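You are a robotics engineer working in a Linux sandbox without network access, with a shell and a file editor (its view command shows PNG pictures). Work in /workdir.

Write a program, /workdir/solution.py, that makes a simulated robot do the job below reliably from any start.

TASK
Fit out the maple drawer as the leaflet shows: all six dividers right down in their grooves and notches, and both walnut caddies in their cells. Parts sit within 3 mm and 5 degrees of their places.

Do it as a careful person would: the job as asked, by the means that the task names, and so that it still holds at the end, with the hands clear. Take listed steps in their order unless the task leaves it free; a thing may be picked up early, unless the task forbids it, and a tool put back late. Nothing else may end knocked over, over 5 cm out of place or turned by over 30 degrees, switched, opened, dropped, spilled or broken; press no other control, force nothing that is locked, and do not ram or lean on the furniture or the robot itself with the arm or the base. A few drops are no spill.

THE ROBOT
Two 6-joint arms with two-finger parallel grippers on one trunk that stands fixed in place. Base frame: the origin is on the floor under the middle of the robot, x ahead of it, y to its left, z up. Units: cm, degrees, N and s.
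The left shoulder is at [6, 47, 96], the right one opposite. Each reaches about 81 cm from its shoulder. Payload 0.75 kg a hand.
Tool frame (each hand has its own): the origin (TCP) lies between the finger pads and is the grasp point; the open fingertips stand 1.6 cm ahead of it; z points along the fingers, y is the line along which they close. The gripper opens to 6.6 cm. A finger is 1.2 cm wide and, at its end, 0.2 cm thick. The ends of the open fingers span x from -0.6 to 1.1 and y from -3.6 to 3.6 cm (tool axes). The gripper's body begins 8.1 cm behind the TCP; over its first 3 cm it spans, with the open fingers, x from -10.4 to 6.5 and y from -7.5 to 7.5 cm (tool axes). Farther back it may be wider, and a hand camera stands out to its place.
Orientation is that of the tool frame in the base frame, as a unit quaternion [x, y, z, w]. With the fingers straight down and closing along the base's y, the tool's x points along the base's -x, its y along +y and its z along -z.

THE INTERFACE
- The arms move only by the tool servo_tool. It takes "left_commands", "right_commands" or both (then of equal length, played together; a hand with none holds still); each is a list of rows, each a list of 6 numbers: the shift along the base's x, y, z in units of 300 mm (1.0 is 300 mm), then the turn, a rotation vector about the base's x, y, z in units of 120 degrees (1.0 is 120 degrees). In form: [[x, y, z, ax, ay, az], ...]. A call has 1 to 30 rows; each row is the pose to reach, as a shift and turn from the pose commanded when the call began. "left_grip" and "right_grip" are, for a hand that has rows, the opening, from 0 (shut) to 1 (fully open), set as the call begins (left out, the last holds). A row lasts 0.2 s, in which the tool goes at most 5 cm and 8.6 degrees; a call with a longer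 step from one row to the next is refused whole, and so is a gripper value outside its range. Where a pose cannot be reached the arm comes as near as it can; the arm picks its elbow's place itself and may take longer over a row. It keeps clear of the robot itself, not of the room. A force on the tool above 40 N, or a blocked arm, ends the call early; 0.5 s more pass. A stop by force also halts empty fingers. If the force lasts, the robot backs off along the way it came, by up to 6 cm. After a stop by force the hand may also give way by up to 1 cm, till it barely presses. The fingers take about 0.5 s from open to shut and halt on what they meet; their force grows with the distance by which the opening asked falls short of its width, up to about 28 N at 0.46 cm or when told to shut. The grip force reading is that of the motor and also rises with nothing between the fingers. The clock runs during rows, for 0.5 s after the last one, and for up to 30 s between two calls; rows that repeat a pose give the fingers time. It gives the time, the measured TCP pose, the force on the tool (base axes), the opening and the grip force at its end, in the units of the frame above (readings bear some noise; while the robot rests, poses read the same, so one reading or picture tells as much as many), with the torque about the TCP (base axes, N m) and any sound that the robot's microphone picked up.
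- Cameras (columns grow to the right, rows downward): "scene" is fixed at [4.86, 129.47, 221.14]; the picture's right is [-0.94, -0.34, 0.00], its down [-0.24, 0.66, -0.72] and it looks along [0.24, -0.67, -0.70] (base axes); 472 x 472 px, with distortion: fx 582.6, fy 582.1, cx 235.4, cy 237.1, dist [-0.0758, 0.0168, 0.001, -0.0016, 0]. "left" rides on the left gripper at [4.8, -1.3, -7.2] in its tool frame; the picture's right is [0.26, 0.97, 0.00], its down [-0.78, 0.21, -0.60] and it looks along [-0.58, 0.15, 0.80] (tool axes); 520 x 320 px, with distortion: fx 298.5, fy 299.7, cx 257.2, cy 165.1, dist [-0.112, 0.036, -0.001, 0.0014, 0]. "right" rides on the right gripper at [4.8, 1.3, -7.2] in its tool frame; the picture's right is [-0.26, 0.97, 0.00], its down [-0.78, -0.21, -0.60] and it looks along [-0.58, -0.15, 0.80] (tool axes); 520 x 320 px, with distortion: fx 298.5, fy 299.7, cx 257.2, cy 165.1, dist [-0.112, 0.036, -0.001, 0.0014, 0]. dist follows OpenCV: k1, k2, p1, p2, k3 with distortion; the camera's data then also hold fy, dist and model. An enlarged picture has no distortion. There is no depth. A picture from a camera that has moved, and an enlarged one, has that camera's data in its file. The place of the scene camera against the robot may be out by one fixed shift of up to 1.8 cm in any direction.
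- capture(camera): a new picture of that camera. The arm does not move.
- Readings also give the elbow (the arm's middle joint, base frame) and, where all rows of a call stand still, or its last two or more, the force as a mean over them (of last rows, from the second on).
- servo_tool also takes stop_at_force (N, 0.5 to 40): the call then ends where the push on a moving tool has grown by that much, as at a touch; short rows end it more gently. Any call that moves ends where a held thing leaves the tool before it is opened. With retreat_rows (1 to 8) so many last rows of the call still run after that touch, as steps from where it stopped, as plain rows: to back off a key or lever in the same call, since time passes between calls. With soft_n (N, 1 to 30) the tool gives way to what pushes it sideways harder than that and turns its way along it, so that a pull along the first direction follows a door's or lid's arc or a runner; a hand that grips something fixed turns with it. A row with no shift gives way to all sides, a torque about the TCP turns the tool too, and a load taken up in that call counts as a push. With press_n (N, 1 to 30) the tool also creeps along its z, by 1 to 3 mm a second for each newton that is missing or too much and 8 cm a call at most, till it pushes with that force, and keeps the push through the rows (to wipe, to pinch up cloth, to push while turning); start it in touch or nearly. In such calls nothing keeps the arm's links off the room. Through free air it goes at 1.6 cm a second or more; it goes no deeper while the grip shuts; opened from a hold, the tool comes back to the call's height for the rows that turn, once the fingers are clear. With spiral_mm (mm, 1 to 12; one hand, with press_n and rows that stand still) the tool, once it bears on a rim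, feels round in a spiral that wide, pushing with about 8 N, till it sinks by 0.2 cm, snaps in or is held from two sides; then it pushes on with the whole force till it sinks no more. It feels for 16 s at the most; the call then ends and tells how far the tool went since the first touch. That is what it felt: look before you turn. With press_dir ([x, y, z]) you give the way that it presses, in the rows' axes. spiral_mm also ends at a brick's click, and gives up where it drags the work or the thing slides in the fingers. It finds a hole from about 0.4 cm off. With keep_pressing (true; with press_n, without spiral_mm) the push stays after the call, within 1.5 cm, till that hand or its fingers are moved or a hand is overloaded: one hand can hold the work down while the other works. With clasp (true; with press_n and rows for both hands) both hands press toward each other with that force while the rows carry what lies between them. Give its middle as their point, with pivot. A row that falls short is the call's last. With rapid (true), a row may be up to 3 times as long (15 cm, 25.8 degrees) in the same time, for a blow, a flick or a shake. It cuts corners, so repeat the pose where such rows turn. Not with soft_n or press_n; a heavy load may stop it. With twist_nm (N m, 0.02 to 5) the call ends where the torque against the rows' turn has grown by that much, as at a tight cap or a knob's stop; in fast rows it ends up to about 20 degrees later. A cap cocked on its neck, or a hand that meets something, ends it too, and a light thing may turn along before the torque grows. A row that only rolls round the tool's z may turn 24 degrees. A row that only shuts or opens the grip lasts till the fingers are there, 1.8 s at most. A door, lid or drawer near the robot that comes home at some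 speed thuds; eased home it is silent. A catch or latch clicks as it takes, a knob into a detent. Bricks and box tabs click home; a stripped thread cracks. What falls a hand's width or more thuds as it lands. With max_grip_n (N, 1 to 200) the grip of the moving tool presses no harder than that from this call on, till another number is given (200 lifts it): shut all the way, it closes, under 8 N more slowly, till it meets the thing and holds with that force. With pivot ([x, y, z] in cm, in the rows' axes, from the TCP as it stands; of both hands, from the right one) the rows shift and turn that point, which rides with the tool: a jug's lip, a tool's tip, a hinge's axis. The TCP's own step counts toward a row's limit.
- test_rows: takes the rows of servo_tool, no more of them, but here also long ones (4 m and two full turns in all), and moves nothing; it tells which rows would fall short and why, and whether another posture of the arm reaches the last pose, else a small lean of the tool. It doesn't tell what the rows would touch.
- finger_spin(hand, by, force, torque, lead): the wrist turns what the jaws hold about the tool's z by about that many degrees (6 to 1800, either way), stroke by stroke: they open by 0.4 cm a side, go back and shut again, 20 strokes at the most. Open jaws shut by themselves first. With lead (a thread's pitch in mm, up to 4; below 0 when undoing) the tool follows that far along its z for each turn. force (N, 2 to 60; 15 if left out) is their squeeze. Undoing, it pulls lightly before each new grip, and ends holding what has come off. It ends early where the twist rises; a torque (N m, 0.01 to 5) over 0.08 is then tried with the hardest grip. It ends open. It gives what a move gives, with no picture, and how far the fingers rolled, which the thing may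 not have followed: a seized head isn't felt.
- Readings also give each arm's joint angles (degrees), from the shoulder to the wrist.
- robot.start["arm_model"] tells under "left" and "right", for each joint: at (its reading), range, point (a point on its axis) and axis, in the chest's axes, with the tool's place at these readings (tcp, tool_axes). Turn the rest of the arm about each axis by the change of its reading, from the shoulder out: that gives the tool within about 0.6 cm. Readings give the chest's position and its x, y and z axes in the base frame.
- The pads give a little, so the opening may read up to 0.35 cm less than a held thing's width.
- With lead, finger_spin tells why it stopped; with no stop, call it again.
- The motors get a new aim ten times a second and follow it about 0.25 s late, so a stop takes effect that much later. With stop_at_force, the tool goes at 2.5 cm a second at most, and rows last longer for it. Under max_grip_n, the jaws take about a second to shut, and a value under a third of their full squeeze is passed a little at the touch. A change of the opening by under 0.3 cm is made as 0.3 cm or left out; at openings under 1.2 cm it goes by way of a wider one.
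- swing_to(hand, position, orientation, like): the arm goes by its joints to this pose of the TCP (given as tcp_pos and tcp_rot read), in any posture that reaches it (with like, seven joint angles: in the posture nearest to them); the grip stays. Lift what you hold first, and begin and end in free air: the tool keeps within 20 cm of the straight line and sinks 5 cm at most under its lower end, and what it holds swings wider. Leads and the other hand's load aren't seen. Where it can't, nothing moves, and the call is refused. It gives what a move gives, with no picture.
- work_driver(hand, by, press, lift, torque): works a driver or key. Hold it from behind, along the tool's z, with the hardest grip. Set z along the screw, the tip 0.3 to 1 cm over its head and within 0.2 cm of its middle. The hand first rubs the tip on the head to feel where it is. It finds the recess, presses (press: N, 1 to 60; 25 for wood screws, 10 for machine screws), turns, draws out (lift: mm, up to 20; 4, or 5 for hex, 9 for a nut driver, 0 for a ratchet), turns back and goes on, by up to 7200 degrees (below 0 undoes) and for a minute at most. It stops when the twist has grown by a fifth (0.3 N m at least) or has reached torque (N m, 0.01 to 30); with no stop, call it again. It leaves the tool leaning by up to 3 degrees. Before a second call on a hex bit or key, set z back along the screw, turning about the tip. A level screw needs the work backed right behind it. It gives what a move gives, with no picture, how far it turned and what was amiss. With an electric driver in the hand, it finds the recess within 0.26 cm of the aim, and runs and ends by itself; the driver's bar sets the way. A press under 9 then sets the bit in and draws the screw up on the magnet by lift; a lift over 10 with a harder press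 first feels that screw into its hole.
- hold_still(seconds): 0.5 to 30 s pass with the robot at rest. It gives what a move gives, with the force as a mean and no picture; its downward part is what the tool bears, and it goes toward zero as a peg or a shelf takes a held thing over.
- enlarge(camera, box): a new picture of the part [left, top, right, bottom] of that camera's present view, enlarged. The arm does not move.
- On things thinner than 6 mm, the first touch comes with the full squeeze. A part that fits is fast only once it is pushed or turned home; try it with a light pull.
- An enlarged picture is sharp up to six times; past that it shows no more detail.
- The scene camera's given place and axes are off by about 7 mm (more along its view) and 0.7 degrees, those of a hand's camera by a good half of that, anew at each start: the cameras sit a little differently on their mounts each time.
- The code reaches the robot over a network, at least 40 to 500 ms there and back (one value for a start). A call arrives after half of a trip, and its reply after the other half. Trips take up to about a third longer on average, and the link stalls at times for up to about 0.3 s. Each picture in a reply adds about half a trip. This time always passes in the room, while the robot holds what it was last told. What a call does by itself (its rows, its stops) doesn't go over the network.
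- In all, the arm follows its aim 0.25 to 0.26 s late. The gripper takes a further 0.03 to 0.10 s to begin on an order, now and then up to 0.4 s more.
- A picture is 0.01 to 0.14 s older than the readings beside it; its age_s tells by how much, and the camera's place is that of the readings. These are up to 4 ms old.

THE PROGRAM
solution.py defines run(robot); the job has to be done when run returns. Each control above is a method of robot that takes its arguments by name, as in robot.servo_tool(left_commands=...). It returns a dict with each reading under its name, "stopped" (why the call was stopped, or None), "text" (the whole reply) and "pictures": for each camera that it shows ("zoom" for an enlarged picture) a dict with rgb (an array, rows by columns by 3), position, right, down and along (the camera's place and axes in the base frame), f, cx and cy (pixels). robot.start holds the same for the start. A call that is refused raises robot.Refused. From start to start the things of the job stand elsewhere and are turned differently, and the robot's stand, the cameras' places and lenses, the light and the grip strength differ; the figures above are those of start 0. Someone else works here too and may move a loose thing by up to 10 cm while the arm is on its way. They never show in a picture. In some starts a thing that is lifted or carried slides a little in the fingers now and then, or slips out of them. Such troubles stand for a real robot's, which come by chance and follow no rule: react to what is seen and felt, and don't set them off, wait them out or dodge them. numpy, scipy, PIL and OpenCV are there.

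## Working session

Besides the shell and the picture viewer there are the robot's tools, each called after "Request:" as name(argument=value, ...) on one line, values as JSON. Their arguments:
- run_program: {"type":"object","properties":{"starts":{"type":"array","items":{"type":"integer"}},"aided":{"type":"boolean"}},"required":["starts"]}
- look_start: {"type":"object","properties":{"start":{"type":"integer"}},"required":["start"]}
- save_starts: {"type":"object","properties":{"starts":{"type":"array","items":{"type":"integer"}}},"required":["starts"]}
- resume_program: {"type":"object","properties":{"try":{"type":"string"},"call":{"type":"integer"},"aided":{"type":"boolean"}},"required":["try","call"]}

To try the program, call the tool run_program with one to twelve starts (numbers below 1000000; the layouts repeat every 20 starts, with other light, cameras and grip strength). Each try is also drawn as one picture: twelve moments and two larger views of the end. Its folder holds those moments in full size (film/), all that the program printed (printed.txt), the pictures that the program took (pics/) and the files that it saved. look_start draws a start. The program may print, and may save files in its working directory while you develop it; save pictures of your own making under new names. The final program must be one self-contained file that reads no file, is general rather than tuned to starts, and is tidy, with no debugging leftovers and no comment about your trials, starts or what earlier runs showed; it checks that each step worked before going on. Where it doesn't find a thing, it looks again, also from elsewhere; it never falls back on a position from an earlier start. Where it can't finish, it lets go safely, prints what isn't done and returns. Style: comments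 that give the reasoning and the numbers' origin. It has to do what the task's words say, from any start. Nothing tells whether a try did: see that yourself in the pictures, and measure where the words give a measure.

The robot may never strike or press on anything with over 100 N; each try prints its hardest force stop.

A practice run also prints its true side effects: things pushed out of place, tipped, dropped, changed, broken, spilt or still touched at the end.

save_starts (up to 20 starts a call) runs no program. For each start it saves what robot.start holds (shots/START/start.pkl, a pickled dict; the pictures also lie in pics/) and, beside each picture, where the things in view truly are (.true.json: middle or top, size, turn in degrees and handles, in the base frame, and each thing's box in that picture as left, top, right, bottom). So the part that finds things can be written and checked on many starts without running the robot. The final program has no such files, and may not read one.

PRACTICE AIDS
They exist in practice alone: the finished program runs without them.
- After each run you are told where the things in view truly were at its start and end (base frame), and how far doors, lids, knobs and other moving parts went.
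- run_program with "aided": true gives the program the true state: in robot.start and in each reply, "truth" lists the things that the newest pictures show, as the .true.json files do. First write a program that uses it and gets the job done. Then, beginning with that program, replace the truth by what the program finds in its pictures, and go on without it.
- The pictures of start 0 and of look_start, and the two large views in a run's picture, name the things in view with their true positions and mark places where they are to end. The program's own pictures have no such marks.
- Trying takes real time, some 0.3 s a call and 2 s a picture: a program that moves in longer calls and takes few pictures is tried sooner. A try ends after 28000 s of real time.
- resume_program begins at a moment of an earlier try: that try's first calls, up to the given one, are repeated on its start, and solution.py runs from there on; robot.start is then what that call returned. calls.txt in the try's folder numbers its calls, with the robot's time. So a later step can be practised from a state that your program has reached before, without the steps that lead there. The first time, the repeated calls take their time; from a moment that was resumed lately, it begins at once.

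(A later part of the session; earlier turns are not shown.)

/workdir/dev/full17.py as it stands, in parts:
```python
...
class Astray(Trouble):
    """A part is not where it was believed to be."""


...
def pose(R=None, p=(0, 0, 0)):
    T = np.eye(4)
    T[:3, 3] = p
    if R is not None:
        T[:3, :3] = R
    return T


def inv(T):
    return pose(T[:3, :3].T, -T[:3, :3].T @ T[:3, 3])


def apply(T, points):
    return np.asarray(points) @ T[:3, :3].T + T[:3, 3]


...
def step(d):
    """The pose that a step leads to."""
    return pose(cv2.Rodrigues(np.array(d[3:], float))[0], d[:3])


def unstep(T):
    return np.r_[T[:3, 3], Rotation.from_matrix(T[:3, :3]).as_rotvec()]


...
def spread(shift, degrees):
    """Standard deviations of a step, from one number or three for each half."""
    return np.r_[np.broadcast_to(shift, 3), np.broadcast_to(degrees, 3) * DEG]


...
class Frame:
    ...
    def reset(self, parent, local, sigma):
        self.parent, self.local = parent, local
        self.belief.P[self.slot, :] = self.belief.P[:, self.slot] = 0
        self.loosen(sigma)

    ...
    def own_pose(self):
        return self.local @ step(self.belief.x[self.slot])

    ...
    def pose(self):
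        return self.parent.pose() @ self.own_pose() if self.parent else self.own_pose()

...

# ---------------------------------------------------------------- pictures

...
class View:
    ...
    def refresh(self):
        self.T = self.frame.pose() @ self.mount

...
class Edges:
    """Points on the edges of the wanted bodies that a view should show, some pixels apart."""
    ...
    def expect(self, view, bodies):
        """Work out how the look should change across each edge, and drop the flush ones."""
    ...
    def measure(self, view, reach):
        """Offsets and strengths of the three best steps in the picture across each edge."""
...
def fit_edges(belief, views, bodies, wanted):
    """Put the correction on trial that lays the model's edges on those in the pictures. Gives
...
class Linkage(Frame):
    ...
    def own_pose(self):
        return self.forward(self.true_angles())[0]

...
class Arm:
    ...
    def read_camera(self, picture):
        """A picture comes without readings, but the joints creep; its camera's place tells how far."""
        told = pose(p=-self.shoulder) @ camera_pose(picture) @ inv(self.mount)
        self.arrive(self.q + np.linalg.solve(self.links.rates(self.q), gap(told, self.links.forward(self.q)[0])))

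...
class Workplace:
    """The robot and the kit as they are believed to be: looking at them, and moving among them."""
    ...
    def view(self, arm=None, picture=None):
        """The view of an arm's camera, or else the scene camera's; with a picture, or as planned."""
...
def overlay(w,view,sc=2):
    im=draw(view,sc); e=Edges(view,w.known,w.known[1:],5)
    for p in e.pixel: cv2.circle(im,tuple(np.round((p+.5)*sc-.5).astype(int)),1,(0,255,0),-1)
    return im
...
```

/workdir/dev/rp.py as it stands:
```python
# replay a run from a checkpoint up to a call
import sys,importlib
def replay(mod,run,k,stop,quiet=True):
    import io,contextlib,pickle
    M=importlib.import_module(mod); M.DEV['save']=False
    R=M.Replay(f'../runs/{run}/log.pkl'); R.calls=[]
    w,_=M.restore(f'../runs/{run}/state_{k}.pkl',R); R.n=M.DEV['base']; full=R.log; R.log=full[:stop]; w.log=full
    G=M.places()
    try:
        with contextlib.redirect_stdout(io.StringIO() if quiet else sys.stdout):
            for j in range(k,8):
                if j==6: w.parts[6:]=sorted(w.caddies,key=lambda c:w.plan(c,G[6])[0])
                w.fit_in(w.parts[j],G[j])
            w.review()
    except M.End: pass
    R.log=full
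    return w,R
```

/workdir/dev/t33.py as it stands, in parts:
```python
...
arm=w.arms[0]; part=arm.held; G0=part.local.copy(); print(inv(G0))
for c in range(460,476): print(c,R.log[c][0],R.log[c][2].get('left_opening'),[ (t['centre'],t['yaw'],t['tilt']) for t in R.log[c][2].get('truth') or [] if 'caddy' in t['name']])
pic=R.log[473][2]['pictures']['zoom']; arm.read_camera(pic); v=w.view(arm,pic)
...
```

```bash
cd /workdir; grep -v '^   colour' runs/017_start8/printed.txt | awk '/checkpoint 6/{f=1} f' | head -120 | cut -c1-220
```

```text
checkpoint 6 at call 448
caddy cost 6.3 left [0.4  0.   4.63] [ 0.09  0.   -1.  ] 0.8 [-4.1 -5.1  5.6] 448
  look 240 call 450 left f273 blur 1 dra:0.86/34 cro!:0.39/1 cad:0.81/149 0.1s
  look 241 call 452 left f273 blur 0 dra!:0.86/11 cad!:0.08/226 0.1s
  look 242 call 453 left f273 blur 0 dra!:0.86/12 cad!:0.06/221 0.1s
Trying again: the caddy is not where it was.
  look 243 call 455 left f273 blur 1  0.0s
  look 244 call 457 left f273 blur 1 cad:0.66/63 0.1s
  look 245 call 458 scene f1293 blur 0 dra:0.86/10 two:0.78/17 fou!:0.80/7 cro:0.86/11 sho!:0.84/6 0.1s
   edges 86 3 of 3 [40.61 39.52 77.17] xyz [  0.31  -0.14 -95.26] [ 83. -46.  24. -31.  86. -30.  16. -72.  85. -66.  25. -26.  85. -80.  24. -25.  86.  85.  85.  85.  23.]
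   truth [40.8, 39.6, 78.0] -5.0 0 [75.2, 80.8] rec 3 drawer [36.23  3.4  75.19]
caddy cost 6.2 left [0.4  0.   4.63] [ 0.09  0.   -1.  ] 0.8 [-4.1 -5.1  5.6] 458
  look 246 call 461 left f273 blur 1 dra:0.83/44 cro!:0.47/5 cad:0.73/29 cad:0.77/173 0.3s
  look 247 call 463 left f273 blur 0 dra:0.76/17 cad:0.80/22 cad:0.70/230 0.1s
   opening 0.69 [-0.12 -0.67  0.36 -0.03  0.12  0.09]
  look 248 call 472 right f509 blur 2 dra:0.72/26 two!:0.37/12 fou:0.71/31 cro:0.71/26 cro!:0.43/69 sho!:0.63/2 sho!:0.32/20 cad:0.80/16 cad!:0.49/162 0.6s
  look 249 call 473 scene f2698 blur 0 dra!:0.48/27 two:0.81/63 fou:0.66/15 cro:0.75/43 cro:0.69/61 cad!:0.48/52 0.5s
  look 250 call 474 left f273 blur 1 dra!:0.50/4 two:0.71/17 fou!:0.62/1 cro:0.59/30 cad:0.52/221 0.3s
  look 251 call 475 right f506 blur 1 dra:0.75/28 two!:0.46/11 fou:0.72/28 cro:0.66/27 cro!:0.39/67 sho!:0.28/4 sho!:0.37/21 cad:0.83/16 cad!:0.46/177 0.6s
  look 252 call 476 scene f2698 blur 0 dra!:0.48/27 two:0.82/63 fou:0.69/15 cro:0.77/42 cro:0.70/59 cad!:0.50/54 0.5s
  look 253 call 477 left f273 blur 1 dra!:0.86/1 two:0.65/17 fou!:0.43/2 cro:0.62/29 cad!:0.50/223 0.5s
  look 254 call 479 right f494 blur 1 dra:0.68/43 two!:0.46/36 fou:0.81/9 cro:0.65/44 cro!:0.47/57 sho!:0.19/14 cad:0.80/45 cad:0.62/169 0.7s
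  look 255 call 480 scene f2700 blur 0 dra!:0.49/29 two:0.78/64 fou:0.67/16 cro:0.69/51 cro:0.69/58 cad!:0.21/74 0.2s
  look 256 call 481 left f273 blur 0 dra!:0.58/3 two!:0.66/19 cro!:0.53/22 cad!:0.25/217 0.2s
  look 257 call 483 right f535 blur 0 dra:0.70/48 two:0.52/42 fou!:0.28/2 cro:0.62/57 cro!:0.41/48 sho:0.65/14 sho!:0.29/25 cad:0.58/188 0.3s
  look 258 call 484 scene f2729 blur 0 dra!:0.41/24 two:0.82/66 fou:0.78/17 cro:0.72/62 cro:0.65/49 cad!:0.18/65 0.2s
  look 259 call 485 left f273 blur 1 dra!:0.82/12 two!:0.85/30 cro!:0.49/23 cad!:0.28/217 0.2s
  look 260 call 486 right f535 blur 0 dra:0.72/49 two!:0.44/41 fou!:0.68/2 cro:0.63/57 cro!:0.35/48 sho:0.70/14 sho!:0.36/25 cad:0.54/175 0.7s
  look 261 call 487 scene f2729 blur 0 dra!:0.38/23 two:0.82/66 fou:0.79/17 cro:0.74/61 cro:0.65/50 cad!:0.17/63 0.2s
  look 262 call 488 left f273 blur 1 dra!:0.83/13 two!:0.85/30 cro!:0.53/25 cad!:0.28/216 0.2s
  look 263 call 490 right f551 blur 1 dra:0.72/40 two!:0.40/37 fou!:0.27/11 cro:0.69/49 cro!:0.42/82 sho:0.79/14 sho!:0.26/44 cad:0.54/181 0.7s
  look 264 call 491 scene f2729 blur 0 dra!:0.42/23 two:0.81/66 fou:0.78/18 cro:0.74/61 cro:0.64/51 cad!:0.38/52 0.2s
  look 265 call 492 left f273 blur 1 dra!:0.85/13 two!:0.83/30 cro!:0.42/24 cad!:0.29/218 0.2s
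@@ h  58.0 miss [ 1.2 -0.8 -0.3] lean 5.7 [0.74 4.8 ] [32.6, -2.0, 84.6] -21.0 1 [81.7, 87.5]
  look 266 call 494 right f562 blur 0 dra:0.65/41 two!:0.43/34 fou!:0.23/11 cro:0.70/46 cro:0.52/83 sho:0.70/12 sho!:0.26/44 cad:0.51/171 0.3s
  look 267 call 495 scene f2700 blur 0 dra!:0.33/23 two:0.78/65 fou:0.67/21 cro:0.74/67 cro:0.63/48 sho!:0.83/5 sho!:0.56/3 cad!:0.13/69 0.2s
  look 268 call 496 left f273 blur 1 dra:0.77/16 two:0.82/30 cro!:0.40/20 cad!:0.35/225 0.2s
  look 269 call 497 right f563 blur 0 dra:0.67/45 two!:0.41/37 fou!:0.20/12 cro:0.75/45 cro!:0.50/82 sho:0.77/12 sho!:0.29/44 cad:0.52/178 0.6s
  look 270 call 498 scene f2729 blur 0 dra!:0.38/24 two:0.79/65 fou:0.78/20 cro:0.74/65 cro:0.64/50 sho!:0.84/4 sho!:0.57/3 cad!:0.36/58 0.2s
  look 271 call 499 left f273 blur 1 dra!:0.70/15 two!:0.83/30 cro!:0.51/21 cad!:0.28/226 0.2s
  look 272 call 501 right f735 blur 2 dra:0.71/17 two!:0.15/4 fou:0.62/12 cro:0.62/29 cro:0.51/54 sho!:0.32/28 cad!:0.47/235 0.5s
  look 273 call 502 scene f2700 blur 0 dra!:0.37/23 two:0.80/65 fou:0.70/21 cro:0.74/64 cro:0.62/51 sho!:0.81/4 sho!:0.43/4 cad:0.54/65 0.5s
  look 274 call 503 left f273 blur 1 dra:0.79/13 two:0.80/32 fou!:0.32/3 cro:0.52/29 cad!:0.41/238 0.2s
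@@ h  49.0 miss [-0.2 -3.4  7.7] lean 2.6 [0.58 4.19] [32.6, -2.0, 83.9] -21.0 1 [81.0, 86.7]
  look 275 call 505 right f722 blur 1 dra:0.77/16 fou:0.69/12 cro:0.61/29 cro:0.52/53 sho!:0.21/20 cad!:0.46/244 0.5s
  look 276 call 506 scene f2700 blur 0 dra!:0.46/24 two:0.81/65 fou:0.73/22 cro:0.72/63 cro:0.66/48 sho!:0.78/1 cad:0.57/73 0.5s
  look 277 call 507 left f273 blur 1 dra:0.52/13 two:0.86/31 fou!:0.64/6 cro!:0.34/25 cad!:0.46/229 0.4s
  look 278 call 508 right f728 blur 1 dra:0.75/16 fou:0.70/12 cro:0.56/28 cro:0.54/53 sho!:0.19/20 cad!:0.46/242 0.5s
  look 279 call 509 scene f2700 blur 0 dra!:0.45/24 two:0.79/66 fou:0.69/23 cro:0.72/63 cro:0.64/48 cad:0.58/73 0.5s
  look 280 call 510 left f273 blur 1 dra:0.70/16 two:0.86/31 fou!:0.66/4 cro!:0.44/22 cad!:0.45/231 0.4s
  look 281 call 513 right f609 blur 2 dra:0.71/45 two!:0.70/2 fou:0.55/39 cro!:0.70/7 cro!:0.45/50 sho!:0.38/10 sho!:0.40/37 cad:0.56/190 0.6s
  look 282 call 514 scene f2700 blur 0 dra!:0.37/24 two:0.77/66 fou:0.67/25 cro:0.73/68 cro:0.67/48 sho!:0.81/4 cad!:0.25/74 0.2s
  look 283 call 515 left f273 blur 1 dra!:0.69/17 two!:0.85/30 fou!:0.84/3 cro!:0.51/17 cad!:0.27/221 0.2s
@@ h  58.0 miss [ 0.7  4.3 -6.8] lean 5.6 [0.68 4.8 ] [32.7, -1.7, 83.9] -20.0 3 [80.9, 86.8]
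  look 284 call 517 right f617 blur 1 dra:0.69/49 fou:0.57/41 cro:0.66/10 cro!:0.46/49 sho!:0.48/14 sho!:0.39/37 cad!:0.10/5 cad!:0.44/184 0.5s
  look 285 call 518 scene f2729 blur 0 dra!:0.39/23 two:0.80/64 fou:0.69/18 cro:0.73/60 cro:0.62/49 cad:0.59/71 0.2s
  look 286 call 519 left f273 blur 1 dra:0.67/9 two:0.84/32 fou!:0.45/3 cro!:0.49/31 cad!:0.45/225 0.2s
  look 287 call 520 right f618 blur 1 dra:0.73/49 fou:0.51/43 cro:0.76/9 cro!:0.43/50 sho:0.50/14 sho!:0.42/38 cad!:0.17/5 cad!:0.46/232 0.5s
  look 288 call 521 scene f2729 blur 0 dra!:0.41/23 two:0.81/65 fou:0.68/17 cro:0.73/60 cro:0.62/51 cad:0.61/74 0.5s
  look 289 call 522 left f273 blur 1 dra:0.71/11 two:0.79/32 fou!:0.71/5 cro!:0.48/32 cad!:0.43/226 0.2s
  look 290 call 524 right f532 blur 1 dra:0.70/58 two:0.56/26 fou!:0.34/24 cro:0.51/28 cro!:0.34/44 sho:0.69/8 sho!:0.26/45 cad!:0.00/3 cad!:0.47/209 0.6s
  look 291 call 525 scene f2729 blur 0 dra!:0.43/23 two:0.79/63 fou:0.65/17 cro:0.72/56 cro:0.60/52 cad:0.56/75 0.5s
  look 292 call 526 left f273 blur 1 dra:0.84/12 two:0.82/31 fou!:0.48/3 cro:0.54/36 cad!:0.47/232 0.5s
@@ h  58.0 miss [ 0.  -4.8  6.4] lean 3.2 [0.55 4.32] [32.6, -2.1, 84.8] -21.0 1 [81.9, 87.6]
  look 293 call 528 right f556 blur 0 dra:0.72/59 two:0.60/27 fou!:0.21/15 cro:0.55/28 cro!:0.43/49 sho:0.59/8 sho!:0.25/48 cad!:0.00/2 cad!:0.47/216 0.6s
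  look 294 call 529 scene f2729 blur 0 dra!:0.39/23 two:0.78/66 fou:0.70/19 cro:0.71/62 cro:0.66/49 cad:0.57/73 0.5s
  look 295 call 530 left f273 blur 1 dra:0.69/14 two:0.82/31 fou!:0.70/3 cro!:0.41/24 cad!:0.47/232 0.4s
  look 296 call 531 right f552 blur 0 dra:0.70/64 two:0.58/28 fou!:0.35/16 cro:0.56/31 cro!:0.41/46 sho:0.69/8 sho!:0.28/45 cad!:0.00/1 cad!:0.50/206 0.6s
  look 297 call 532 scene f2700 blur 0 dra!:0.32/24 two:0.78/72 fou:0.69/20 cro:0.72/61 cro:0.69/49 cad:0.59/73 0.5s
  look 298 call 533 left f273 blur 1 dra:0.77/13 two:0.85/29 fou!:0.81/5 cro!:0.42/23 cad!:0.47/237 0.4s
  look 299 call 535 right f551 blur 1 dra:0.68/25 two!:0.28/15 fou:0.63/20 cro:0.72/34 cro!:0.39/74 sho!:0.43/11 sho!:0.34/31 cad:0.54/177 0.5s
  look 300 call 536 scene f2703 blur 0 dra!:0.35/21 two:0.78/71 fou:0.71/23 cro:0.73/66 cro:0.66/50 sho!:0.84/4 cad!:0.40/46 0.2s
  look 301 call 537 left f273 blur 0 dra!:0.83/11 two!:0.82/31 fou!:0.57/3 cro!:0.39/14 cad!:0.30/221 0.2s
@@ h  58.0 miss [ 1.5  5.3 -3.9] lean 6.0 [0.69 4.86] [32.8, -1.6, 84.2] -20.0 2 [81.3, 87.1]
  look 302 call 539 right f551 blur 1 dra:0.73/26 two!:0.35/16 fou:0.61/22 cro:0.73/35 cro!:0.38/71 sho:0.64/12 sho!:0.34/32 cad:0.51/172 0.6s
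  look 303 call 540 scene f2700 blur 0 dra!:0.43/25 two:0.80/63 fou:0.67/21 cro:0.73/59 cro:0.63/50 cad!:0.15/58 0.2s
  look 304 call 541 left f273 blur 1 dra:0.78/11 two:0.84/31 cro!:0.42/23 cad!:0.35/219 0.2s
  look 305 call 542 right f554 blur 1 dra:0.65/26 two!:0.34/15 fou:0.64/22 cro:0.75/35 cro!:0.39/72 sho:0.64/12 sho!:0.34/31 cad:0.54/168 0.6s
  look 306 call 543 scene f2700 blur 0 dra!:0.40/25 two:0.80/63 fou:0.72/20 cro:0.73/59 cro:0.63/50 cad!:0.14/60 0.2s
  look 307 call 544 left f273 blur 1 dra:0.67/10 two:0.83/30 cro!:0.45/24 cad!:0.34/219 0.2s
  look 308 call 546 right f656 blur 2 dra:0.86/18 fou!:0.07/13 cro!:0.33/27 cro:0.57/35 sho!:0.35/8 sho:0.72/52 cad:0.52/172 0.5s
  look 309 call 547 scene f2729 blur 0 dra!:0.43/23 two:0.76/63 fou:0.77/18 cro:0.74/60 cro:0.65/49 cad:0.51/74 0.2s
  look 310 call 548 left f273 blur 1 dra:0.77/10 two:0.81/31 fou!:0.16/1 cro:0.54/32 cad!:0.45/231 0.2s
@@ h  58.0 miss [ 0.3 -4.2  4.4] lean 5.8 [0.47 4.57] [32.5, -2.1, 84.8] -21.0 1 [81.8, 87.7]
  look 311 call 550 right f651 blur 1 dra:0.85/15 fou!:0.34/12 cro!:0.37/30 cro:0.55/34 sho!:0.26/2 sho:0.73/50 cad!:0.49/163 0.2s
  look 312 call 551 scene f2700 blur 0 dra!:0.32/24 two:0.79/63 fou:0.73/18 cro:0.75/60 cro:0.63/48 sho!:0.86/1 cad:0.57/68 0.2s
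  look 313 call 552 left f273 blur 1 dra:0.84/14 two:0.82/33 fou!:0.29/3 cro!:0.42/27 cad!:0.46/229 0.2s
  look 314 call 553 right f651 blur 1 dra:0.77/18 fou!:0.28/14 cro!:0.40/30 cro:0.56/35 sho!:0.12/8 sho:0.73/51 cad!:0.08/1 cad:0.50/172 0.5s
  look 315 call 554 scene f2729 blur 0 dra!:0.41/22 two:0.78/63 fou:0.79/19 cro:0.74/61 cro:0.62/48 cad!:0.49/70 0.2s
  look 316 call 555 left f273 blur 1 dra:0.84/13 two:0.83/32 cro!:0.49/24 cad:0.50/233 0.2s
@@ h  58.0 miss [-1.1  0.2 -0.8] lean 5.8 [0.44 4.63] [32.3, -1.6, 84.3] -21.0 1 [81.4, 87.2]
  look 317 call 557 right f650 blur 1 dra:0.84/18 fou!:0.23/13 cro!:0.34/26 cro:0.56/33 sho:0.76/51 cad!:0.48/146 0.2s
  look 318 call 558 scene f2729 blur 0 dra!:0.32/19 two:0.79/62 fou:0.75/21 cro:0.74/64 cro:0.58/48 sho!:0.84/4 sho!:0.41/2 cad:0.56/66 0.2s
  look 319 call 559 left f273 blur 1 dra:0.68/14 two:0.82/29 fou!:0.53/3 cro!:0.48/23 cad!:0.47/230 0.2s
  look 320 call 560 right f650 blur 0 dra:0.86/17 fou!:0.30/14 cro!:0.36/26 cro:0.56/35 sho!:0.00/2 sho:0.70/53 cad:0.55/153 0.5s
  look 321 call 561 scene f2698 blur 0 dra!:0.29/20 two:0.79/62 fou:0.71/22 cro:0.74/66 cro:0.65/47 sho!:0.74/6 sho!:0.57/3 cad!:0.49/68 0.2s
  look 322 call 562 left f273 blur 1 dra:0.67/15 two:0.84/29 fou!:0.62/1 cro!:0.43/19 cad!:0.44/226 0.2s
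  look 323 call 564 right f538 blur 2 dra:0.68/33 two!:0.44/21 fou:0.55/34 cro:0.67/29 cro!:0.45/66 sho:0.71/12 sho!:0.35/34 cad!:0.49/163 0.5s
  look 324 call 565 scene f2729 blur 0 dra!:0.29/21 two:0.81/63 fou:0.75/21 cro:0.70/64 cro:0.62/48 sho!:0.78/4 sho!:0.55/3 cad:0.55/41 0.4s
  look 325 call 566 left f273 blur 1 dra:0.64/14 two:0.82/29 fou!:0.79/3 cro!:0.49/25 cad!:0.48/220 0.4s
@@ h  49.0 miss [-2.3 -2.2  3.2] lean 3.1 [0.4  4.53] [32.3, -1.7, 83.7] -20.0 0 [80.9, 86.6]
  look 326 call 568 right f541 blur 1 dra:0.68/32 two:0.54/20 fou:0.61/35 cro:0.66/27 cro!:0.47/66 sho:0.64/12 sho!:0.45/34 cad!:0.49/166 0.5s
  look 327 call 569 scene f2700 blur 0 dra!:0.35/23 two:0.80/65 fou:0.74/22 cro:0.71/65 cro:0.63/49 sho!:0.83/4 cad:0.52/41 0.5s
  look 328 call 570 left f273 blur 1 dra:0.57/12 two:0.86/31 fou!:0.63/4 cro!:0.42/20 cad!:0.44/221 0.4s
  look 329 call 571 right f544 blur 0 dra:0.64/31 two:0.52/20 fou:0.56/35 cro:0.64/28 cro!:0.49/68 sho:0.68/13 sho!:0.46/36 cad!:0.47/171 0.6s
  look 330 call 572 scene f2700 blur 0 dra!:0.33/23 two:0.79/65 fou:0.71/23 cro:0.70/65 cro:0.65/49 sho!:0.85/4 cad:0.52/39 0.5s
  look 331 call 573 left f273 blur 1 dra:0.63/12 two:0.83/32 fou!:0.52/6 cro!:0.39/22 cad!:0.44/230 0.4s
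  look 332 call 575 right f704 blur 2 dra:0.66/26 two!:0.73/4 fou:0.72/22 cro:0.63/17 cro!:0.40/66 sho:0.65/8 sho!:0.81/5 cad!:0.46/256 0.4s
  look 333 call 576 scene f2700 blur 0 dra!:0.34/23 two:0.76/66 fou:0.70/23 cro:0.73/65 cro:0.66/49 sho!:0.79/5 cad:0.57/69 0.5s
  look 334 call 577 left f273 blur 0 dra:0.64/11 two:0.85/30 fou!:0.82/3 cro!:0.44/21 cad!:0.44/223 0.4s
@@ h  49.0 miss [1.5 0.4 3.8] lean 2.8 [0.47 4.43] [32.6, -1.5, 83.7] -20.0 2 [80.8, 86.6]
  look 335 call 579 right f704 blur 1 dra:0.58/29 two!:0.71/4 fou:0.73/20 cro:0.52/23 cro!:0.39/62 sho!:0.46/8 sho!:0.83/6 cad!:0.43/277 0.5s
  look 336 call 580 scene f2700 blur 0 dra!:0.24/24 two:0.79/65 fou:0.68/22 cro:0.73/64 cro:0.65/49 sho!:0.85/3 sho!:0.79/2 cad:0.59/70 0.5s
  look 337 call 581 left f273 blur 1 dra!:0.44/14 two:0.83/32 fou!:0.62/4 cro!:0.39/22 cad!:0.47/222 0.4s
  look 338 call 582 right f704 blur 1 dra:0.55/28 two!:0.69/3 fou:0.71/20 cro:0.55/21 cro!:0.41/64 sho!:0.48/8 sho!:0.84/5 cad!:0.42/272 0.5s
  look 339 call 583 scene f2700 blur 0 dra!:0.32/23 two:0.77/66 fou:0.68/22 cro:0.73/64 cro:0.65/50 sho!:0.83/3 sho!:0.79/2 cad:0.60/69 0.5s
  look 340 call 584 left f273 blur 1 dra:0.66/13 two:0.84/32 fou!:0.29/3 cro!:0.49/23 cad!:0.45/224 0.4s
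  look 341 call 586 right f665 blur 1 dra:0.67/18 two!:0.56/7 fou:0.72/13 cro:0.65/21 cro:0.52/54 sho:0.59/15 sho!:0.66/4 cad!:0.45/231 0.5s
  look 342 call 587 scene f2729 blur 0 dra!:0.35/23 two:0.74/70 fou:0.70/19 cro:0.72/63 cro:0.63/49 sho!:0.40/2 cad:0.59/66 0.5s
  look 343 call 588 left f273 blur 1 dra:0.61/13 two:0.82/34 fou!:0.82/1 cro!:0.41/23 cad!:0.44/233 0.4s
```

```bash
cd /workdir/runs/017_start8; python3 ../../dev/mont.py 3 /tmp/m.jpg v263.jpg v264.jpg v265.jpg v272.jpg v273.jpg v274.jpg; python3 -c "
from PIL import Image; print(Image.open('/tmp/m.jpg').size)"; cat ../../dev/mont.py
```

```text
(3120, 1888)
import sys,numpy as np
from PIL import Image, ImageDraw
def montage(ims,cols,out,labels=None):
    ims=[Image.fromarray(i) if isinstance(i,np.ndarray) else i for i in ims]
    w=max(i.width for i in ims); h=max(i.height for i in ims)
    W=Image.new('RGB',(w*cols,h*((len(ims)+cols-1)//cols)))
    d=ImageDraw.Draw(W)
    for k,i in enumerate(ims):
        W.paste(i,((k%cols)*w,(k//cols)*h))
        d.text(((k%cols)*w+3,(k//cols)*h+3),str(labels[k] if labels else k),fill=(255,255,0))
    W.save(out)
if __name__=='__main__':
    montage([Image.open(f) for f in sys.argv[3:]],int(sys.argv[1]),sys.argv[2],[f.split('/')[-1] for f in sys.argv[3:]])
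```

View /tmp/m.jpg

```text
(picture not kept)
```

```bash
cd /workdir/runs/017_start8; grep -v '^   colour' printed.txt | awk '/checkpoint 6/{f=1} f' | grep -v '^  look' | cut -c1-200 | tail -n +14; grep -n 'look.*right f2[0-9][0-9].*cad' printed.txt | tail -32 | cut -c1-160
```

```text
@@ h  58.0 miss [-1.1  0.2 -0.8] lean 5.8 [0.44 4.63] [32.3, -1.6, 84.3] -21.0 1 [81.4, 87.2]
@@ h  49.0 miss [-2.3 -2.2  3.2] lean 3.1 [0.4  4.53] [32.3, -1.7, 83.7] -20.0 0 [80.9, 86.6]
@@ h  49.0 miss [1.5 0.4 3.8] lean 2.8 [0.47 4.43] [32.6, -1.5, 83.7] -20.0 2 [80.8, 86.6]
@@ h  49.0 miss [ 2.3 -1.   3.6] lean 2.6 [0.47 4.44] [32.7, -1.7, 83.7] -21.0 2 [80.8, 86.6]
@@ h  49.0 miss [-1.2  4.  -0.1] lean 5.0 [0.58 4.81] [32.6, -1.6, 83.7] -21.0 1 [80.8, 86.5]
   left at [ 1.37  0.92  0.02 -0.05 -0.05 -0.62]
caddy cost 0.0 right [-0.4   0.    4.63] [-0.09  0.   -1.  ] 0.8 [  9.35 -10.35   0.6 ] 606
   opening 0.69 [ 0.84  0.71 -0.2   0.04 -0.06  0.04]
@@ h  63.5 miss [-1.  -0.4 -0.6] lean -4.2 [-0.42  4.64] [45.8, -6.9, 84.8] -90.0 0 [82.0, 87.7]
@@ h  63.5 miss [2.4 1.5 2.7] lean -4.0 [-0.41  4.65] [46.1, -6.8, 85.2] -90.0 1 [82.3, 88.0]
@@ h  63.5 miss [-0.7 -1.4 -2.8] lean -4.3 [-0.42  4.65] [45.8, -7.0, 84.6] -90.0 0 [81.8, 87.5]
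@@ h  54.0 miss [-0.7 -2.  -3.4] lean -4.3 [-0.43  4.66] [45.8, -7.0, 83.7] -90.0 0 [80.8, 86.5]
@@ h  54.0 miss [ 0.9 -0.5  1.4] lean -4.0 [-0.41  4.65] [45.9, -6.9, 84.1] -90.0 0 [81.3, 87.0]
@@ h  54.0 miss [-0.5  0.2 -1. ] lean -4.2 [-0.42  4.66] [45.9, -6.8, 83.9] -90.0 1 [81.0, 86.7]
@@ h  43.0 miss [-0.8 -0.8 -2.2] lean -4.1 [-0.41  4.66] [45.8, -7.0, 82.7] -90.0 0 [79.8, 85.5]
@@ h  10.0 miss [-1.5 -1.3  0.9] lean -4.2 [-0.43  4.64] [45.7, -7.0, 79.7] -90.0 1 [76.8, 82.5]
@@ h   1.0 miss [ 0.4  0.4 -0.9] lean -4.6 [-0.43  4.66] [46.0, -6.9, 78.6] -90.0 0 [75.8, 81.4]
   left at [ 0.42  0.34 -0.15 -0.01  0.22 -0.36]
checkpoint 7 at call 665
caddy cost 0.1 left [0.4  0.   4.57] [-0.09  0.   -1.  ] 0.8 [ 9.35 10.35  0.6 ] 665
   opening 0.69 [ 0.2  -0.37  0.3  -0.01 -0.17 -0.25]
@@ h  63.5 miss [ 0.4  0.1 -1.8] lean -4.4 [0.42 4.6 ] [46.0, 13.8, 84.8] -90.0 0 [82.0, 87.6]
@@ h  54.0 miss [ 1.1  0.3 -1.3] lean -4.5 [0.41 4.6 ] [46.0, 13.9, 83.9] -90.0 0 [81.0, 86.7]
@@ h  54.0 miss [-4.5  2.  -1.7] lean -4.3 [0.53 4.53] [45.6, 13.9, 83.8] -90.0 0 [80.9, 86.6]
@@ h  54.0 miss [ 1.  -0.7  0.4] lean -4.7 [0.41 4.59] [45.9, 13.7, 84.1] -90.0 0 [81.2, 86.9]
@@ h  54.0 miss [-2.7  0.1  1.1] lean -4.2 [0.42 4.59] [45.7, 13.8, 84.1] -90.0 0 [81.3, 86.9]
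@@ h  54.0 miss [ 2.3 -2.8  1.7] lean -4.2 [0.43 4.6 ] [46.1, 13.5, 84.2] -90.0 1 [81.3, 87.1]
@@ h  43.0 miss [ 0.   1.3 -1.5] lean -4.3 [0.42 4.6 ] [45.9, 13.9, 82.8] -90.0 1 [79.9, 85.6]
@@ h  10.0 miss [-0.2  0.8  0. ] lean -4.3 [0.43 4.58] [45.9, 13.9, 79.6] -90.0 1 [76.8, 82.4]
@@ h   1.0 miss [ 1.5  0.2 -0.6] lean -5.5 [0.39 4.57] [45.9, 13.8, 78.6] -90.0 1 [75.8, 81.5]
   left at [-0.05  0.09 -0.28  0.1   0.45  0.15]
   review two-notch divider 3 [ 1.78 -0.17 -1.31  0.91  0.85  1.58]
   edges 72 3 of 3 [42.39  3.39 78.37] xyz [179.86   0.01  89.65] [39.  2.  2. 36.  7. 68. 60. 70. 11. 72. 66. 10. 34. 64.  0.  5. 66. 20. 20. 65. 66.]
   truth [42.6, 3.4, 78.3] -90.0 0 [75.8, 80.8] rec 4 drawer [36.3   3.43 75.18]
   review four-notch divider 2 [-1.09  0.32  0.17  0.03  1.    0.03]
   review cross divider 3 [ 0.19 -0.58  0.41 -0.77 -0.14  0.02]
   review cross divider 3 [ 0.92 -0.69 -0.31 -0.63 -0.24  0.2 ]
   review short divider 1 [ 0.81 -1.2  -0.14 -0.3  -0.48  0.18]
   review short divider 3 [-0.07 -0.49 -1.02  0.44 -0.52  0.23]
   review caddy 3 [ 0.58  0.14 -0.07 -0.35  0.26 -0.52]
   review caddy 3 [-0.07  0.33  0.26  0.23  0.04  0.04]
Not in place: two-notch divider.
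real 2610 cpu 179 calls 740
266:  look 175 call 337 right f273 blur 1 dra:0.57/26 two:0.56/110 fou!:0.37/20 cro:0.60/64 cro:0.70/58 sho!:0.44/50 cad:0.65/52 0.3s
497:  look 356 call 610 right f273 blur 1 dra:0.57/39 two:0.74/84 fou!:0.43/16 cro:0.65/55 cro:0.51/25 sho:0.51/16 cad:0.75/45 cad:0.61/188 0.4s
498:  look 357 call 612 right f273 blur 1 dra:0.55/42 two:0.59/70 fou!:0.45/11 cro:0.80/32 cro!:0.49/7 sho:0.54/14 cad:0.77/39 cad:0.52/237 0.4s
502:  look 360 call 622 right f273 blur 1 dra:0.86/9 two:0.63/13 cro!:0.67/1 cad:0.67/221 0.1s
505:  look 363 call 626 right f273 blur 1 dra!:0.84/6 two:0.59/28 cad:0.68/227 0.1s
509:  look 366 call 630 right f273 blur 1 dra!:0.86/6 two:0.64/19 cro!:0.70/2 cad:0.70/232 0.1s
513:  look 369 call 634 right f273 blur 1 dra!:0.82/6 two:0.64/28 cad:0.68/228 0.1s
517:  look 372 call 638 right f273 blur 1 dra:0.85/9 two:0.56/33 cad:0.71/228 0.1s
521:  look 375 call 642 right f273 blur 1 dra:0.75/8 two:0.63/29 cad:0.70/230 0.1s
525:  look 378 call 646 right f273 blur 1 dra:0.83/9 two!:0.49/33 cad:0.67/234 0.2s
529:  look 381 call 650 right f273 blur 1 dra:0.83/10 two:0.74/44 cad:0.75/204 0.1s
533:  look 384 call 654 right f273 blur 1 dra:0.75/23 two:0.81/67 cro:0.83/25 cad:0.75/192 0.1s
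537:  look 387 call 658 right f273 blur 1 dra:0.77/20 two:0.79/77 cro:0.78/25 cad:0.79/191 0.1s
541:  look 390 call 665 right f273 blur 1 dra:0.81/9 two:0.76/14 cro!:0.79/2 cro:0.86/13 cad:0.77/166 0.1s
591:  look 426 call 725 right f273 blur 1 dra:0.65/27 two:0.59/67 fou!:0.41/50 cro:0.54/47 cro:0.53/50 sho!:0.47/24 sho:0.57/39 cad:0.80/39 cad:0.74/42 0.3s
```

```bash
cd /workdir/dev; cat > t34.py <<'EOF'
from full17 import *
from rp import replay
w,R=replay('full17','017_start8',6,471)
arm=w.arms[0]; part=arm.held; G0=part.local.copy(); print(inv(G0))
for c in range(460,476): print(c,R.log[c][0],R.log[c][2].get('left_opening'),[ (t['centre'],t['yaw'],t['tilt']) for t in R.log[c][2].get('truth') or [] if 'caddy' in t['name']])
print('believed',apply(part.pose(),(0,0,2.8)),Rotation.from_matrix(part.pose()[:3,:3]).as_euler('xyz',True))
pic=R.log[473][2]['pictures']['zoom']; arm.read_camera(pic); v=w.view(arm,pic)
rng=np.random.default_rng(0); out=[]
for t in range(150):
    part.reset(arm.tool,step(rng.normal(size=6)*spread((.25,.25,.25),2.5))@G0,spread(0.2,2)); w.belief.x[:]=0
    _,f,e=fit_edges(w.belief,[v],[part],[part]); out.append((f.sum()/e.sum(),part.own_pose())); w.belief.x[:]=0
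out.sort(key=lambda o:-o[0])
for s,P in out[:8]: print(round(s,2),unstep(P@inv(G0))*[10,10,10,57,57,57])
part.reset(arm.tool,out[0][1],spread(.1,1)); w.known=[w.board,part]; a=overlay(w,v)
cv2.imwrite('/tmp/m.jpg',np.vstack([a,cv2.resize(np.clip(255*(pic['rgb']/255)**.6,0,255).astype(np.uint8),None,fx=2,fy=2,interpolation=cv2.INTER_CUBIC)])[...,::-1])
EOF
time python3 t34.py
```

```text
[[-1.    0.    0.09  0.4 ]
 [ 0.    1.    0.    0.  ]
 [-0.09  0.   -1.    4.63]
 [ 0.    0.    0.    1.  ]]
460 enlarge None [([30.3, 44.2, 78.0], -125.0, 0), ([40.8, 39.6, 78.0], -5.0, 0)]
461 servo_tool 6.57 [([30.3, 44.2, 78.0], -125.0, 0), ([40.8, 39.6, 78.0], -5.0, 0)]
462 enlarge None [([30.3, 44.2, 78.0], -125.0, 0), ([40.8, 39.6, 78.0], -5.0, 0)]
463 servo_tool 2.58 [([30.3, 44.2, 78.0], -125.0, 0), ([40.8, 39.6, 78.0], -5.0, 0)]
464 servo_tool 2.58 [([30.3, 44.2, 78.0], -125.0, 0), ([40.8, 39.6, 78.0], -5.0, 0)]
465 servo_tool 0.69 [([30.3, 44.2, 78.0], -125.0, 0), ([40.8, 39.6, 78.0], -5.0, 0)]
466 servo_tool 0.69 [([30.3, 44.2, 78.0], -125.0, 0), ([41.0, 39.7, 79.9], -5.0, 0)]
467 servo_tool 0.69 [([30.3, 44.2, 78.0], -125.0, 0), ([40.8, 39.7, 86.5], -5.0, 0)]
468 servo_tool 0.69 [([30.3, 44.2, 78.0], -125.0, 0), ([40.8, 39.7, 86.5], -5.0, 0)]
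469 servo_tool 0.69 [([30.3, 44.2, 78.0], -125.0, 0), ([32.7, -1.3, 87.7], -20.0, 0)]
470 servo_tool 0.69 [([30.3, 44.2, 78.0], -125.0, 0), ([32.7, -1.4, 87.7], -20.0, 0)]
471 enlarge None [([30.3, 44.2, 78.0], -125.0, 0), ([32.7, -1.4, 87.7], -20.0, 0)]
472 enlarge None [([30.3, 44.2, 78.0], -125.0, 0), ([32.7, -1.4, 87.7], -20.0, 0)]
473 enlarge None [([30.3, 44.2, 78.0], -125.0, 0), ([32.7, -1.4, 87.7], -20.0, 0)]
474 enlarge None [([30.3, 44.2, 78.0], -125.0, 0), ([32.7, -1.4, 87.7], -20.0, 0)]
475 enlarge None [([30.3, 44.2, 78.0], -125.0, 0), ([32.7, -1.4, 87.7], -20.0, 0)]
believed [32.33 -1.51 87.65] [   0.17   -0.23 -110.28]
0.53 [-0.84 -1.56  3.57 -1.    1.48 -0.36]
0.53 [-0.28 -0.39  3.3   2.94  3.41  1.02]
0.5 [-0.79 -0.13  2.13  2.69 -0.65  0.66]
0.5 [-1.84 -3.35  7.78 -0.77  2.98 -0.13]
0.5 [ 0.63 -0.2   0.81 -0.62  4.25 -0.21]
0.5 [-0.75 -0.08  1.77  2.49 -0.64  0.67]
0.49 [ 0.38  0.1  -1.6  -2.53 -0.62 -0.9 ]
0.49 [ 0.48 -0.28  0.84 -0.67  3.39 -0.08]
real	0m39.861s
user	0m44.839s
sys	0m2.012s
```

View /tmp/m.jpg

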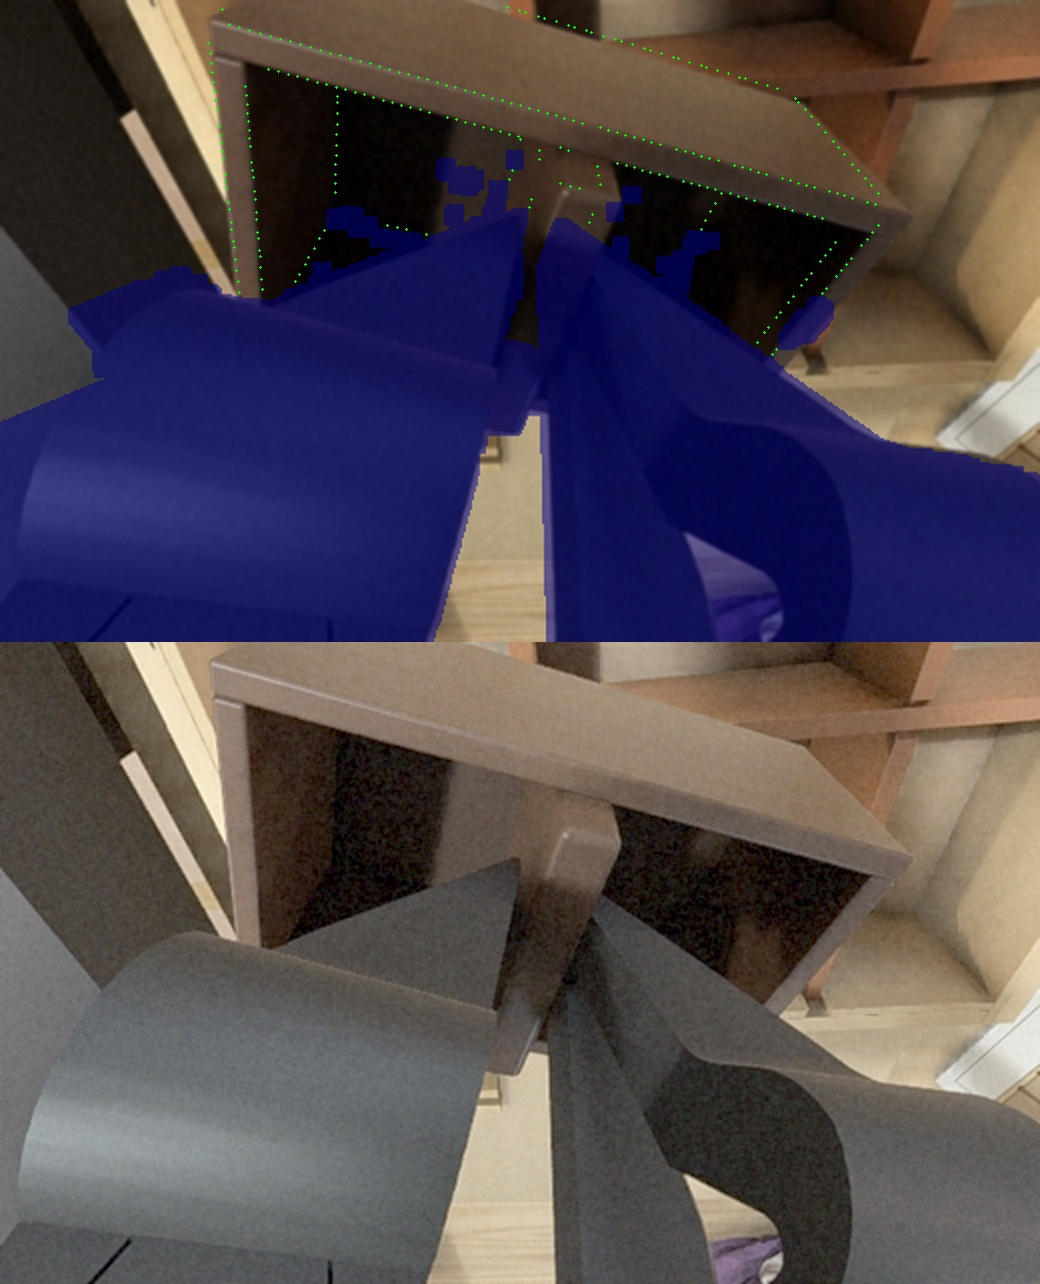

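```bash
cd /workdir/dev; cat > t35.py <<'EOF'
from full17 import *
from rp import replay
w,R=replay('full17','017_start8',6,471)
arm=w.arms[0]; part=arm.held; G0=part.local.copy()
pic=R.log[473][2]['pictures']['zoom']; arm.read_camera(pic); v=w.view(arm,pic)
e=Edges(v,w.known,[part]); e.expect(v,w.known); off,st=e.measure(v,10)
im=cv2.resize(np.clip(255*(pic['rgb']/255)**.6,0,255).astype(np.uint8),None,fx=3,fy=3,interpolation=cv2.INTER_CUBIC)
for p,a,o,s,pl in zip(e.pixel,e.across,off,st,e.plain):
    cv2.circle(im,tuple(np.round((p+.5)*3-.5).astype(int)),1,(0,255,0) if pl else (0,200,255),-1)
    for oo,ss in zip(o,s):
        if ss>0: cv2.circle(im,tuple(np.round((p+a*oo+.5)*3-.5).astype(int)),1+int(ss>0.12),(255,0,0),-1)
cv2.imwrite('/tmp/m.jpg',im[:620,...,::-1])
EOF
time python3 t35.py
```

```text
real	0m33.739s
user	0m35.295s
sys	0m1.564s
```

View /tmp/m.jpg

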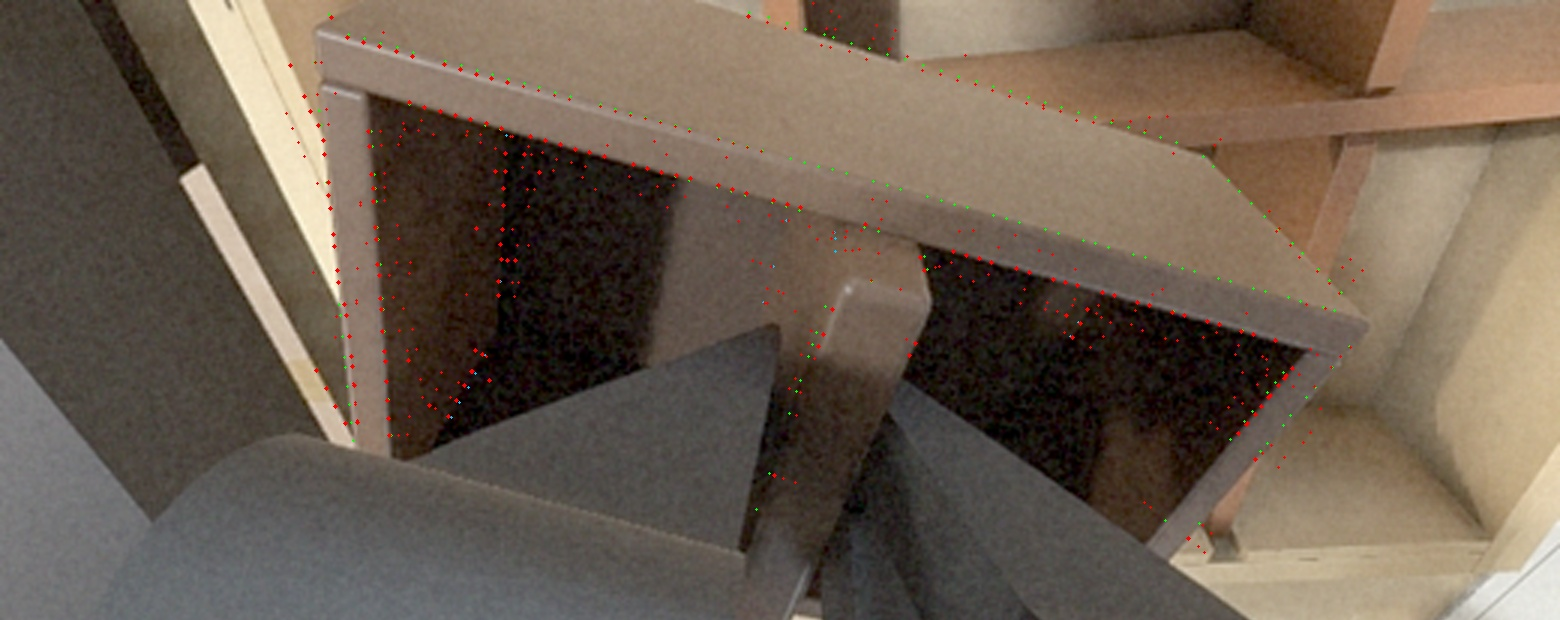

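```bash
cd /workdir/dev; cat > t36.py <<'EOF'
# dump every look of a run with the poses believed before and after it
import sys,io,contextlib
import full17 as M
from full17 import *
run=sys.argv[1]; LOG=[]
ex=Workplace.examine
def examine(self,view,subject=None):
    before=[b.pose() for b in self.known]; view.refresh(); T0=view.T.copy()
    good=ex(self,view,subject)
    held=[a.held for a in self.arms if a.held]
    LOG.append(dict(call=self.robot.n,rgb=np.clip(view.rgb,0,255).astype(np.float16),hidden=view.hidden,f=view.f,centre=view.centre,T=view.T.copy(),T0=T0,before=before,
        names=[b.name for b in self.known],poses=[b.pose() for b in self.known],seen=[b in good for b in self.known],held=[b in held for b in self.known],
        cam='scene' if view.frame is self.scene else 'own' if any(a.held and a.hand is view.frame for a in self.arms) else 'hand'))
    return good
Workplace.examine=examine
import rp
w,R=rp.replay('full17',run,0,10**6)
pickle.dump(LOG,open(f'/tmp/looks_{run}.pkl','wb')); print(run,len(LOG))
EOF
(python3 t36.py 017_start8; python3 t36.py 017_start2) & (python3 t36.py 017_start13; python3 t36.py 017_start18); wait; ls -la /tmp/looks_*; df -h /tmp /workdir
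```

```text
017_start13 315
017_start8 413
017_start2 299
-rw-r--r-- 1 agent agent 407567791 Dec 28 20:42 /tmp/looks_017_start13.pkl
-rw-r--r-- 1 agent agent 386464254 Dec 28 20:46 /tmp/looks_017_start2.pkl
-rw-r--r-- 1 agent agent 534564507 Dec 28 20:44 /tmp/looks_017_start8.pkl
Filesystem      Size  Used Avail Use% Mounted on
/dev/vda        252G  9.7G   72G  12% /
/dev/vda        252G  9.7G   72G  12% /Traceback (most recent call last):
  File "/workdir/dev/t36.py", line 17, in <module>
    w,R=rp.replay('full17',run,0,10**6)
        ~~~~~~~~~^^^^^^^^^^^^^^^^^^^^^^
  File "/workdir/dev/rp.py", line 13, in replay
    w.fit_in(w.parts[j],G[j])
    ~~~~~~~~^^^^^^^^^^^^^^^^^
  File "/workdir/dev/full17.py", line 1831, in fit_in
    self.advance(part, goals)
    ~~~~~~~~~~~~^^^^^^^^^^^^^
  File "/workdir/dev/full17.py", line 1805, in advance
    Insertion(self, arm, place).run()
    ~~~~~~~~~~~~~~~~~~~~~~~~~~~~~~~^^
  File "/workdir/dev/full17.py", line 1758, in run
    if self.enter() and self.cross() and self.seat():
                                         ~~~~~~~~~^^
  File "/workdir/dev/full17.py", line 1751, in seat
    return any(self.move(floor + more, floor + more)[2].min() > floor - 0.2 for more in (0.15, 0.3, 0.45))
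  File "/workdir/dev/full17.py", line 1751, in <genexpr>
    return any(self.move(floor + more, floor + more)[2].min() > floor - 0.2 for more in (0.15, 0.3, 0.45))
               ~~~~~~~~~^^^^^^^^^^^^^^^^^^^^^^^^^^^^
  File "/workdir/dev/full17.py", line 1693, in move
    self.handler.watch(self.arm)
    ~~~~~~~~~~~~~~~~~~^^^^^^^^^^
  File "/workdir/dev/full17.py", line 1577, in watch
    self.station(arm, part.pose_in(self.drawer))
    ~~~~~~~~~~~~^^^^^^^^^^^^^^^^^^^^^^^^^^^^^^^^
  File "/workdir/dev/full17.py", line 1557, in station
    if route and watcher.travel(route):
                 ~~~~~~~~~~~~~~^^^^^^^
  File "/workdir/dev/full17.py", line 793, in travel
    arrived = self.send(np.array([np.interp(marks, rows, column) for column in fine.T]).T)
  File "/workdir/dev/full17.py", line 771, in send
    reply = self.robot.servo_tool(**{f'{self.name}_commands': rows}, **options)
  File "/workdir/dev/full17.py", line 1947, in call
    assert n==name and k.keys()==kw.keys(),(s.n,n,name,k.keys(),kw.keys())
           ^^^^^^^^^^^^^^^^^^^^^^^^^^^^^^^
AssertionError: (395, 'enlarge', 'servo_tool', dict_keys(['camera', 'box']), dict_keys(['left_commands']))
```

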